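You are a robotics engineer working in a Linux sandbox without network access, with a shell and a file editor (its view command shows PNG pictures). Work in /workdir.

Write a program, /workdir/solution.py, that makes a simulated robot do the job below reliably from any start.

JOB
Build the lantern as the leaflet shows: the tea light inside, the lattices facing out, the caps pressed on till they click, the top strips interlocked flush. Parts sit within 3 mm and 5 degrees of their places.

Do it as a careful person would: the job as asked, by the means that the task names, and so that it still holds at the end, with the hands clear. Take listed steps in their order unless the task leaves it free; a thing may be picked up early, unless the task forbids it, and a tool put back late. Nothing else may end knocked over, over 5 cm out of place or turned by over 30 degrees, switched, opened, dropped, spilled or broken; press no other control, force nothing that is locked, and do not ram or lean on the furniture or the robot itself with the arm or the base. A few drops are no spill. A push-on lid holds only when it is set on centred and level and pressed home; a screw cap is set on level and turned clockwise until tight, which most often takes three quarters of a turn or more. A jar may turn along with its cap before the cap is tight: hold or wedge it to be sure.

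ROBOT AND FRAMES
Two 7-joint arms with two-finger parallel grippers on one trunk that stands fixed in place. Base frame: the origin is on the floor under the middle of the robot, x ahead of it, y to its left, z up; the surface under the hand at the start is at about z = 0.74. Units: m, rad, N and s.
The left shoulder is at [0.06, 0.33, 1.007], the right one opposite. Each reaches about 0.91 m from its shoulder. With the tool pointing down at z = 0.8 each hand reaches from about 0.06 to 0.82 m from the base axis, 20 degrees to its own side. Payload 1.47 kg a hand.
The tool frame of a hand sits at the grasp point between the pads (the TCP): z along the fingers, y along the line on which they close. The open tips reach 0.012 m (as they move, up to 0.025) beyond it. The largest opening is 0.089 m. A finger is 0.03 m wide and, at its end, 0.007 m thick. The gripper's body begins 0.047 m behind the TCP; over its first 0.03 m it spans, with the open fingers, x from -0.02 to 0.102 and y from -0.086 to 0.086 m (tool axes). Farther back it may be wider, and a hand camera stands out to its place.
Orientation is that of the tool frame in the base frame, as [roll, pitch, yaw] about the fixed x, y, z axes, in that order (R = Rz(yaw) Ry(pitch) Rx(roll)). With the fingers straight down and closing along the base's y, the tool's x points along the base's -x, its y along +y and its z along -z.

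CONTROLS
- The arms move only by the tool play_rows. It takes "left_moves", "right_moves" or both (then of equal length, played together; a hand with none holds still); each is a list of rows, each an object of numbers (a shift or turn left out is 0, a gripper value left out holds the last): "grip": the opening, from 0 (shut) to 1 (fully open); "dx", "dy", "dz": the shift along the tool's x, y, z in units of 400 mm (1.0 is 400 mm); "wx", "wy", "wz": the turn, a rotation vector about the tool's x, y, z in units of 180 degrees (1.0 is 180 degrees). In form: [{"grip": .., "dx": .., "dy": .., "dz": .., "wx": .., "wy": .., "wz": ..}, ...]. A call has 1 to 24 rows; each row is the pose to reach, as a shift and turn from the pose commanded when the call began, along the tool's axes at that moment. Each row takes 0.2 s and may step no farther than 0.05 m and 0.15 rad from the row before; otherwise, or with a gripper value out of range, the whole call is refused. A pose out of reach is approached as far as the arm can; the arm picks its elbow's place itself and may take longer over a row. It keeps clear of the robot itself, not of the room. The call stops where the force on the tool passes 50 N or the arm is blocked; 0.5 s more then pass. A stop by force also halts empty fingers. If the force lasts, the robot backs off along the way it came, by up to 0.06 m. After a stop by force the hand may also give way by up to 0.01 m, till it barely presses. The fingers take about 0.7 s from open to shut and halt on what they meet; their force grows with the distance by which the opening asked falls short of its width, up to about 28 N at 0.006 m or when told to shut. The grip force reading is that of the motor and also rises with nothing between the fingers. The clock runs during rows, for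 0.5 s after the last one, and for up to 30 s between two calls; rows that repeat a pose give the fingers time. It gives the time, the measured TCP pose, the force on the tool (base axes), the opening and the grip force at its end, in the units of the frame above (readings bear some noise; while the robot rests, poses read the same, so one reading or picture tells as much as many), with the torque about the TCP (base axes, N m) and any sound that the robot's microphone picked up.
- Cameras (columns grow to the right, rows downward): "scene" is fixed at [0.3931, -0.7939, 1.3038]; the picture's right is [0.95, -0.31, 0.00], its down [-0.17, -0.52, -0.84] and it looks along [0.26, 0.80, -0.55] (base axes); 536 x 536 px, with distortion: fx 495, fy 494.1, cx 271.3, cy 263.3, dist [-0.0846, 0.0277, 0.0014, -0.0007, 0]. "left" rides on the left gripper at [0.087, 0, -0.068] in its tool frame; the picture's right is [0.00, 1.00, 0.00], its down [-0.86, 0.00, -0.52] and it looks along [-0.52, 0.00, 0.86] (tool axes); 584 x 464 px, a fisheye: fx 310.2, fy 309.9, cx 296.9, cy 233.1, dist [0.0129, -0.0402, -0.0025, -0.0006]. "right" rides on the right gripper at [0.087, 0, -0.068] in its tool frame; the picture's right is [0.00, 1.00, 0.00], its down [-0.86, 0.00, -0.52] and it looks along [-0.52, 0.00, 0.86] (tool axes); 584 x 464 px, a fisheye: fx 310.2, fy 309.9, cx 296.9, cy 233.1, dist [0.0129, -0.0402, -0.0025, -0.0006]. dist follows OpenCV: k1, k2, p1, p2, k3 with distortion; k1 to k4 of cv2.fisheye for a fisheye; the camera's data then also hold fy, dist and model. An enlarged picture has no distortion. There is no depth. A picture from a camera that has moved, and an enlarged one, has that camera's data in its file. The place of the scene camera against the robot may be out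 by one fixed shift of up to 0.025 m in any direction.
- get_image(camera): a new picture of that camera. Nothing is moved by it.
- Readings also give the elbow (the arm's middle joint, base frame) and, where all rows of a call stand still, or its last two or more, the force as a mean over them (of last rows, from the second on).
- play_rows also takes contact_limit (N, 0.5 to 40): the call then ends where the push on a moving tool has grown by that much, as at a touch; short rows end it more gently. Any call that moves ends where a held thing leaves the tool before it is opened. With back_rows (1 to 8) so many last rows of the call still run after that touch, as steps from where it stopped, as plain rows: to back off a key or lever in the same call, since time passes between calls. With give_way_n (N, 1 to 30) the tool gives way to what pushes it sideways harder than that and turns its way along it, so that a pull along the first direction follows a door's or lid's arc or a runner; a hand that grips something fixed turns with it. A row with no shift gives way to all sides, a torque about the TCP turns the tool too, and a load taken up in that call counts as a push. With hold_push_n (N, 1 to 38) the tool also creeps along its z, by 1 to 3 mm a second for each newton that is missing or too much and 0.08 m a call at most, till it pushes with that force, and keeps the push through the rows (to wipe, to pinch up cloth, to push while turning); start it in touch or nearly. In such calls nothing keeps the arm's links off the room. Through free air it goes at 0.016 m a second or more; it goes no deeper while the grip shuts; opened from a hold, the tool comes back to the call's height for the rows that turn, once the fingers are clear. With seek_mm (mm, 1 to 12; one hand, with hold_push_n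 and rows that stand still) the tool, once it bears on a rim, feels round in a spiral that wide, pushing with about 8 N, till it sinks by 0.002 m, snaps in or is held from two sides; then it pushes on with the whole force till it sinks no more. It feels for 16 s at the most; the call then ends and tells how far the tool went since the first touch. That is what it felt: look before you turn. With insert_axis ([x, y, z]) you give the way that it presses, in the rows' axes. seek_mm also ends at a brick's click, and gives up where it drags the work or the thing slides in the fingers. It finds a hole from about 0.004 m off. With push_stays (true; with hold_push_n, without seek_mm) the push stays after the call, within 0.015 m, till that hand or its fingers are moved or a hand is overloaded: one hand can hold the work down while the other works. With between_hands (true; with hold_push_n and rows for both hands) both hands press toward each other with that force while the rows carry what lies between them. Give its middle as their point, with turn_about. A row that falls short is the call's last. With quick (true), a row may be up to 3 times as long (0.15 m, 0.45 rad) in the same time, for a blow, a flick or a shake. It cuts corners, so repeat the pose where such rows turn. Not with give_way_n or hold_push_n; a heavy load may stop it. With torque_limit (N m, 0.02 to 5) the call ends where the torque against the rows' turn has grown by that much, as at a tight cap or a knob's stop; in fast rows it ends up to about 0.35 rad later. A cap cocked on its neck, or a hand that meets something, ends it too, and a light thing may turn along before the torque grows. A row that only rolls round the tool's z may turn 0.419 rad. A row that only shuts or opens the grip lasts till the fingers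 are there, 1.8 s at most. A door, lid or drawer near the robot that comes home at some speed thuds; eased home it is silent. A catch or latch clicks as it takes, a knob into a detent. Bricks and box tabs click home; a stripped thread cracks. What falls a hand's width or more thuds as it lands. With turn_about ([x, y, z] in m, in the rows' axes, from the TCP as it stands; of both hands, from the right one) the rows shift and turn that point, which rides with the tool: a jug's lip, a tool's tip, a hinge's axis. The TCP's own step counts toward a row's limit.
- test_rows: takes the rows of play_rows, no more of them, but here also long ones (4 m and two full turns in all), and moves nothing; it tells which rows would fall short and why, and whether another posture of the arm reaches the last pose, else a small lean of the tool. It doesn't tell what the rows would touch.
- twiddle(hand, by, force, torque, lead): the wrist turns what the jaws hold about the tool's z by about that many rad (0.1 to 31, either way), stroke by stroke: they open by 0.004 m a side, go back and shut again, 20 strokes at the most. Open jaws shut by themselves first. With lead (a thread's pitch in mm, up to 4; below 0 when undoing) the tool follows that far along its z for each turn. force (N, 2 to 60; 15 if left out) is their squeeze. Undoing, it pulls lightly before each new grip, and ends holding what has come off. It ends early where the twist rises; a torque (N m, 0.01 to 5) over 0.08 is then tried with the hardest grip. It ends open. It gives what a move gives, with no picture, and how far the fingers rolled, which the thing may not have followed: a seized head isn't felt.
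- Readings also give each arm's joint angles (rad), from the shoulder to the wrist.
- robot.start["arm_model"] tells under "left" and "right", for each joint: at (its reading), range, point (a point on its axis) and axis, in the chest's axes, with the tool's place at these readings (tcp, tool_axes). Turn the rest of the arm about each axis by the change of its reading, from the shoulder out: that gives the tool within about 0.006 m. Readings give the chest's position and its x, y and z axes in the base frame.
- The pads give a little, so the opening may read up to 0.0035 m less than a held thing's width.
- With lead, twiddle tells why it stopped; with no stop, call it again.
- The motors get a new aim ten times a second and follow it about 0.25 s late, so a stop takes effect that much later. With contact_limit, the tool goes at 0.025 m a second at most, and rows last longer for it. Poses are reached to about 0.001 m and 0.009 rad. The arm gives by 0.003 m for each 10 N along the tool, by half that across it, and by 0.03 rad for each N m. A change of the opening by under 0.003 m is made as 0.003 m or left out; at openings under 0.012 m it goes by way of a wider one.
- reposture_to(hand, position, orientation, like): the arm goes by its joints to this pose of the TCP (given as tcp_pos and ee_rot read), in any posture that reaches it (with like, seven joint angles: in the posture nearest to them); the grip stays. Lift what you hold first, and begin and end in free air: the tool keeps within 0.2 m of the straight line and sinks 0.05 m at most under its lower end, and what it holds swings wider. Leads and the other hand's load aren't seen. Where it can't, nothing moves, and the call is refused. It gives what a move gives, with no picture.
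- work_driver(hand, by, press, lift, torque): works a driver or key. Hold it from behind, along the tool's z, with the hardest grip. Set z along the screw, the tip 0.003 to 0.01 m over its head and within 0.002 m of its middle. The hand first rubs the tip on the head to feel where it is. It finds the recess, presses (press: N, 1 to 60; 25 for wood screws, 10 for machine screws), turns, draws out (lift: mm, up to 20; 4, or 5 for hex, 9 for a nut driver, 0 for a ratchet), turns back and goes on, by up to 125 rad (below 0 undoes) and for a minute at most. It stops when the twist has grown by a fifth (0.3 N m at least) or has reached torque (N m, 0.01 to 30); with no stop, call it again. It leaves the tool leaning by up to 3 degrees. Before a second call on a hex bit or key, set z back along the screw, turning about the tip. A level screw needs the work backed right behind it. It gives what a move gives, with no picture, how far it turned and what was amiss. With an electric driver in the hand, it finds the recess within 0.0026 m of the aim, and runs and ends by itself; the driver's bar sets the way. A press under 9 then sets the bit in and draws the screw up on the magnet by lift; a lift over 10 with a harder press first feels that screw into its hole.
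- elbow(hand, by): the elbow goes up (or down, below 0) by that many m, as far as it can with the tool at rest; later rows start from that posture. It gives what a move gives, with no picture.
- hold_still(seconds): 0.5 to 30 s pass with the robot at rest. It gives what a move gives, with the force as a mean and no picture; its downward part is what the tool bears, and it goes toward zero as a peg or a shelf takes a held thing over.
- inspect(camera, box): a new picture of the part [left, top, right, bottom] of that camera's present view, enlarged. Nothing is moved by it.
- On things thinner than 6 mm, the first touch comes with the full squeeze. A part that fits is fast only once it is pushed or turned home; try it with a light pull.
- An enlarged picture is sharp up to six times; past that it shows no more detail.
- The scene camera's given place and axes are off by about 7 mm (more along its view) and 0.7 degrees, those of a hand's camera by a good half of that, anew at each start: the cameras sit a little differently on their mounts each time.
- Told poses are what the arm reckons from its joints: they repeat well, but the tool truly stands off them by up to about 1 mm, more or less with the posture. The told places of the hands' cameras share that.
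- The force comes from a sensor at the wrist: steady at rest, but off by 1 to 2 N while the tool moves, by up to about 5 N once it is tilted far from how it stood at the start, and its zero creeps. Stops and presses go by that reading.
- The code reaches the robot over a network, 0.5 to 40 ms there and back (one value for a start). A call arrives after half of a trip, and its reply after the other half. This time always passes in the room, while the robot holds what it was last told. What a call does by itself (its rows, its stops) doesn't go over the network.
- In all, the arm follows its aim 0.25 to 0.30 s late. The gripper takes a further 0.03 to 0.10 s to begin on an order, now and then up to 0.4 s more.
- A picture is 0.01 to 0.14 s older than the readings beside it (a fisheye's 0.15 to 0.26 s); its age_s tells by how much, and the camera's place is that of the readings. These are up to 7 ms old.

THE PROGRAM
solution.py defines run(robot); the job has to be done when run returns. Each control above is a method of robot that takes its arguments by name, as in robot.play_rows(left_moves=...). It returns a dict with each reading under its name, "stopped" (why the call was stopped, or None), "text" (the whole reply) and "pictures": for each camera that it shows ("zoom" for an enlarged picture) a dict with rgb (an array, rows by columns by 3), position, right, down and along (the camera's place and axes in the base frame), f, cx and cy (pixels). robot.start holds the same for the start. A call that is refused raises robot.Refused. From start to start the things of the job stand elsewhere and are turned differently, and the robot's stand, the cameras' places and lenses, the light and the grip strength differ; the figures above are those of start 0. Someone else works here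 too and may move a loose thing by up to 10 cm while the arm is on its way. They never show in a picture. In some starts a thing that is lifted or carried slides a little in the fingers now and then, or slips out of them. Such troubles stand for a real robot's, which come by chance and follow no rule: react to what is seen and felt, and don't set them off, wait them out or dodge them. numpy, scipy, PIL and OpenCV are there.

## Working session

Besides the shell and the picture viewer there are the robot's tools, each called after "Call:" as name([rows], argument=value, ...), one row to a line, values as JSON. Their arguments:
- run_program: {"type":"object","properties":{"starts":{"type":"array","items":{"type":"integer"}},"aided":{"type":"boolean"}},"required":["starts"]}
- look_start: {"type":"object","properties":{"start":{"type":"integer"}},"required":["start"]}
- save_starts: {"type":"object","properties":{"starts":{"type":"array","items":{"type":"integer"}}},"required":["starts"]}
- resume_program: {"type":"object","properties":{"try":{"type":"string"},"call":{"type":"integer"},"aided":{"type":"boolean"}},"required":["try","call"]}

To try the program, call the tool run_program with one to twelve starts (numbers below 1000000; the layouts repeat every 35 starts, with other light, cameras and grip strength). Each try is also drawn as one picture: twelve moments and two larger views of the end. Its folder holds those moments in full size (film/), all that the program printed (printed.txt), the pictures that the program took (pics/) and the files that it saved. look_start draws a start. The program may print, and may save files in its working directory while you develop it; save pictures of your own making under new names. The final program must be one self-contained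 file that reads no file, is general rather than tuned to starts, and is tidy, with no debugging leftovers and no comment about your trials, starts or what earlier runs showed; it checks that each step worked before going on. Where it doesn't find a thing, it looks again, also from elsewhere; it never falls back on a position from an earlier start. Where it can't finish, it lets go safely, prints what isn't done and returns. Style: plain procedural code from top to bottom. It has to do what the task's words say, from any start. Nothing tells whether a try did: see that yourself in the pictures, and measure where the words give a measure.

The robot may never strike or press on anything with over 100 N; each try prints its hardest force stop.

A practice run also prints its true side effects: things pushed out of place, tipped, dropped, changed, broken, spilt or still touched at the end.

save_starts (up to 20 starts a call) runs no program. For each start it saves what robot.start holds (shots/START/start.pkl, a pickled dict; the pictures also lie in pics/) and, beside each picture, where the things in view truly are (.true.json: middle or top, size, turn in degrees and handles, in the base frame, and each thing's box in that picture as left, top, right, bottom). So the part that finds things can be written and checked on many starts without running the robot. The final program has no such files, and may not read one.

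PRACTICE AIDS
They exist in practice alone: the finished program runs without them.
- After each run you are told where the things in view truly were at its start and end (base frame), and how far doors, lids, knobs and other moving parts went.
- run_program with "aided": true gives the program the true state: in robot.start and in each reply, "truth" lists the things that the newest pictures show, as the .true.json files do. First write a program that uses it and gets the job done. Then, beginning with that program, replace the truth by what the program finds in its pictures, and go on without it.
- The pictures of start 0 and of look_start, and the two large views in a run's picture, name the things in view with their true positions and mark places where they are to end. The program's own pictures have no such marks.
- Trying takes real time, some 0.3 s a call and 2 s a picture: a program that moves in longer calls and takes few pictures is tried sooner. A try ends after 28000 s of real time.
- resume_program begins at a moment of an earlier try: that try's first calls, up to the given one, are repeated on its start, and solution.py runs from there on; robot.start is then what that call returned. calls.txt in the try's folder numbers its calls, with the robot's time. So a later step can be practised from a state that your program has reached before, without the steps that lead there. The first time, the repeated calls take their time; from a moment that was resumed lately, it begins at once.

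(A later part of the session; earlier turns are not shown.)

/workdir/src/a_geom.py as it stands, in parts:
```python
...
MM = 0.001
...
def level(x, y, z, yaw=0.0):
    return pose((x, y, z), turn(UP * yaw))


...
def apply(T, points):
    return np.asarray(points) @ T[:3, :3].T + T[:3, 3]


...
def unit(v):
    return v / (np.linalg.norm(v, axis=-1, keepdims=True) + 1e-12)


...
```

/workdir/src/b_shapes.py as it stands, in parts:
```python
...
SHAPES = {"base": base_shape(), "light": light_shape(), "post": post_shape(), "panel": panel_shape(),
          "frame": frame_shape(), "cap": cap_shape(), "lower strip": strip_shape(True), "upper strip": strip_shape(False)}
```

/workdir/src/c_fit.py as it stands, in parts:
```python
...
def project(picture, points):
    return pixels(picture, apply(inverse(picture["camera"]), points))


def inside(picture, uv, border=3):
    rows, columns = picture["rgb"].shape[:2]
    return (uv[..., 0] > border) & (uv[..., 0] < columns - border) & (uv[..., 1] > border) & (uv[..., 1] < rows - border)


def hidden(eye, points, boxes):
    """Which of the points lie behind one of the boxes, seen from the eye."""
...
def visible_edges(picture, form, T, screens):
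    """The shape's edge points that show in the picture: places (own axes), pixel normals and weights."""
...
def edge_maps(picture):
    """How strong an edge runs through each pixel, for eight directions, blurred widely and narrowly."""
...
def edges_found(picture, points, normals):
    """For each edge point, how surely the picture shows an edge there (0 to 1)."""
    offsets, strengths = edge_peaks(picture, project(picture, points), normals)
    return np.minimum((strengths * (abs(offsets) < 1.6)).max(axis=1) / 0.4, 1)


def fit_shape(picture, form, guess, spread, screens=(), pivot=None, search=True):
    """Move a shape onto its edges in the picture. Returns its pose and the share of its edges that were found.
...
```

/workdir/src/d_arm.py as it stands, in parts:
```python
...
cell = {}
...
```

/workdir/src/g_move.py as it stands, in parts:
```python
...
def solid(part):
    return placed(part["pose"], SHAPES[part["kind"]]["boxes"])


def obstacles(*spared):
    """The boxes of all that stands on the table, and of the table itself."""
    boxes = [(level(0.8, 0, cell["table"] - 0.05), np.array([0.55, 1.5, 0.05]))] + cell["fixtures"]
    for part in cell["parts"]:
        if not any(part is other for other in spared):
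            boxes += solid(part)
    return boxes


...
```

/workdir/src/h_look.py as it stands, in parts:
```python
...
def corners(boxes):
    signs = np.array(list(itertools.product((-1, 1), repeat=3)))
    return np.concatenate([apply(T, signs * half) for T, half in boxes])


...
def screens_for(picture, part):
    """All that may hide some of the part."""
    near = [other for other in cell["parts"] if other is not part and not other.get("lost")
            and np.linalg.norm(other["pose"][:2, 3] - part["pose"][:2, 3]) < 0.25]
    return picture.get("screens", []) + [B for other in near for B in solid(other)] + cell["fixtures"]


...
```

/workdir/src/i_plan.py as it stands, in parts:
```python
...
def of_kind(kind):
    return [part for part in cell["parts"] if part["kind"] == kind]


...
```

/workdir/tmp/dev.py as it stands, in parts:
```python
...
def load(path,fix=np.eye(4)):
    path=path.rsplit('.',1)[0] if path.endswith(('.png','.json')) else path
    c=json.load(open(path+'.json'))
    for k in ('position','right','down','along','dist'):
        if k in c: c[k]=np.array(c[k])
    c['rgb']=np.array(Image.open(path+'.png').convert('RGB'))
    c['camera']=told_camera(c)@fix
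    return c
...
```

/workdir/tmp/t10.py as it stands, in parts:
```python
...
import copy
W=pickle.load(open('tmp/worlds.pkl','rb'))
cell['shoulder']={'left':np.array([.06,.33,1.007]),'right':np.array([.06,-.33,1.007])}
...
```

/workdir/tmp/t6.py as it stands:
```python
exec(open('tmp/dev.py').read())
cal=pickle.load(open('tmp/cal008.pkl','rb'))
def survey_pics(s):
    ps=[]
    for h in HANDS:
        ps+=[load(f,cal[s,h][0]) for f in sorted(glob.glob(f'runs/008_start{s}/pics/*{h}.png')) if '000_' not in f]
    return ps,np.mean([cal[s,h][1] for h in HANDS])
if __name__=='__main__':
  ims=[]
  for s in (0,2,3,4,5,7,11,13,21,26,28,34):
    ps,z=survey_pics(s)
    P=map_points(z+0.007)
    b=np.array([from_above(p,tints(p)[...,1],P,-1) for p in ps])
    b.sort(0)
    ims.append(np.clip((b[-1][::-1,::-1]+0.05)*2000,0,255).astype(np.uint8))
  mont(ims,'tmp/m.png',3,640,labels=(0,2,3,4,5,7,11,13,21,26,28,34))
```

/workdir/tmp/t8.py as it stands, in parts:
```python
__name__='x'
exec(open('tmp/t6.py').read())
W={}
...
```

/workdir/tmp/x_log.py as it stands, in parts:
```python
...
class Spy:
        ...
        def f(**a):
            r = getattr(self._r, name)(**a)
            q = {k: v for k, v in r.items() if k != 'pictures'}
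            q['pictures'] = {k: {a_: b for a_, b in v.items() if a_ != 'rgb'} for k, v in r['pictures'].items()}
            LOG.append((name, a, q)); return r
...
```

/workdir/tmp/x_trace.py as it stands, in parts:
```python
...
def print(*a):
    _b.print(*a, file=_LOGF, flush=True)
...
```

```bash
cd /workdir; cat > tmp/t12.py <<'E'
__name__='x'
exec(open('tmp/t6.py').read())
import copy
W=pickle.load(open('tmp/worlds.pkl','rb'))
def evidence(picture,form,T,screens):
    points,normals,weights=visible_edges(picture,form,T,screens)
    return (edges_found(picture,apply(T,points),normals)-0.6)@weights if len(points) else 0
def roughness(picture,T,screens):
    pts=apply(T,np.array([(x,-3.2,z) for x in range(-36,37,6) for z in range(24,112,6)])*MM)
    eye=picture['camera'][:3,3]; uv=project(picture,pts)
    ok=inside(picture,uv)&~hidden(eye,pts,screens)&(unit(eye-pts)@-T[:3,1]>0.3)
    at=uv[ok].astype(int)
    return edge_maps(picture)[1][:,at[:,1],at[:,0]].sum(0)
for s in W:
    ps,z=survey_pics(s)
    cell['parts'],cell['fixtures'],cell['table'],cell['area']=copy.deepcopy(W[s])
    for p in of_kind('strip'): p['kind']='lower strip'
    t=time.time(); out=[]
    for part in cell['parts']:
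        if part['kind']=='panel':
            r=[np.concatenate([roughness(p,part['pose']@level(0,0,0,a),screens_for(p,part)) for p in ps]) for a in (0,np.pi)]
            out.append('pa%.2f/%.2f(%d)'%(r[0].mean(),r[1].mean(),min(map(len,r)))); continue
        var={'post':[('post',level(0,0,0,k*np.pi/2)) for k in range(4)],'lower strip':[('lower strip',np.eye(4)),('upper strip',np.eye(4))]}.get(part['kind'])
        if not var: continue
        c=corners(solid(part)).mean(0)
        near=sorted([p for p in ps if inside(p,project(p,c),60)],key=lambda p:np.linalg.norm(p['camera'][:3,3]-c))[:6]
        tot=np.zeros(len(var))
        for p in near:
            scr=screens_for(p,part)
            T,m=fit_shape(p,SHAPES[part['kind']],part['pose'],(1.5,1.5,.5,.2,.2,1),scr,search=False)
            for k,(kind,V) in enumerate(var):
                T2,m=fit_shape(p,SHAPES[kind],T@V,(.7,.7,.3,.1,.1,.3),scr,search=False)
                tot[k]+=evidence(p,SHAPES[kind],T2,scr)
        o=np.sort(tot); out.append('%s%d(%.0f)'%(part['kind'][:2],np.argmax(tot),o[-1]-o[-2]))
    print(s,' '.join(out),round(time.time()-t,1))
E
python3 tmp/t12.py
```

```text
0 po2(62) po1(34) po1(62) po2(18) panan/0.35(0) pa1.14/0.30(92) pa0.93/nan(0) pa0.73/nan(0) lo0(49) lo1(31) lo1(34) lo0(33) 10.1
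2 po2(47) po1(7) po1(51) po2(37) panan/0.44(0) pa1.14/0.25(9) pa0.97/0.15(4) pa0.98/nan(0) lo1(47) lo0(51) lo1(30) lo0(37) 8.3
3 po2(50) po1(53) po1(66) po2(32) panan/0.40(0) panan/0.44(0) pa1.02/0.28(256) pa0.93/nan(0) lo0(22) lo1(42) lo1(34) lo0(42) 8.0
4 po2(16) po1(11) po1(63) po2(71) panan/0.31(0) pa1.01/0.19(47) pa0.91/nan(0) pa0.87/nan(0) lo0(24) lo0(44) lo1(29) lo1(34) 7.8
5 po2(40) po1(42) po1(1) po2(51) pa1.11/0.27(33) pa0.95/0.18(11) pa0.82/nan(0) pa0.79/nan(0) lo1(54) lo0(35) lo1(45) lo0(41) 7.7
7 po2(27) po1(19) po1(55) po2(57) pa1.26/0.35(4) pa0.94/0.17(76) pa0.94/nan(0) pa0.78/nan(0) lo0(45) lo1(53) lo0(38) lo1(35) 8.1
11 po2(55) po1(22) po1(57) po2(56) panan/0.37(0) pa1.20/0.34(25) pa0.99/nan(0) pa0.89/nan(0) lo1(72) lo1(30) lo0(30) lo0(37) 8.1
13 po2(68) po1(19) po1(53) po2(40) panan/0.31(0) pa1.25/0.35(23) pa1.01/nan(0) pa0.91/nan(0) lo0(26) lo1(15) lo0(32) lo1(54) 8.2
21 po2(62) po1(52) po1(2) po2(53) pa1.12/0.45(76) pa0.99/nan(0) pa0.86/nan(0) pa1.03/nan(0) lo0(40) lo1(15) lo0(26) lo1(25) 7.5
26 po3(1) po1(49) po1(49) po2(31) panan/0.60(0) pa0.90/0.36(59) pa0.92/0.09(5) pa1.00/nan(0) lo0(29) lo0(62) lo1(74) lo1(40) 7.1
28 po2(74) po1(47) po1(66) po2(65) panan/0.51(0) panan/0.35(0) pa1.03/0.40(248) pa0.88/nan(0) lo1(36) lo1(41) lo0(26) lo0(21) 7.2
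34 po2(41) po1(63) po1(39) po2(28) pa0.93/0.28(125) pa0.90/nan(0) pa0.74/nan(0) pa0.69/nan(0) lo0(24) lo1(33) lo1(18) lo0(40) 7.7/workdir/tmp/t12.py:22: RuntimeWarning: Mean of empty slice.
  out.append('pa%.2f/%.2f(%d)'%(r[0].mean(),r[1].mean(),min(map(len,r)))); continue
numpy/_core/_methods.py:144: RuntimeWarning: invalid value encountered in divide
  ret = ret.dtype.type(ret / rcount)
```

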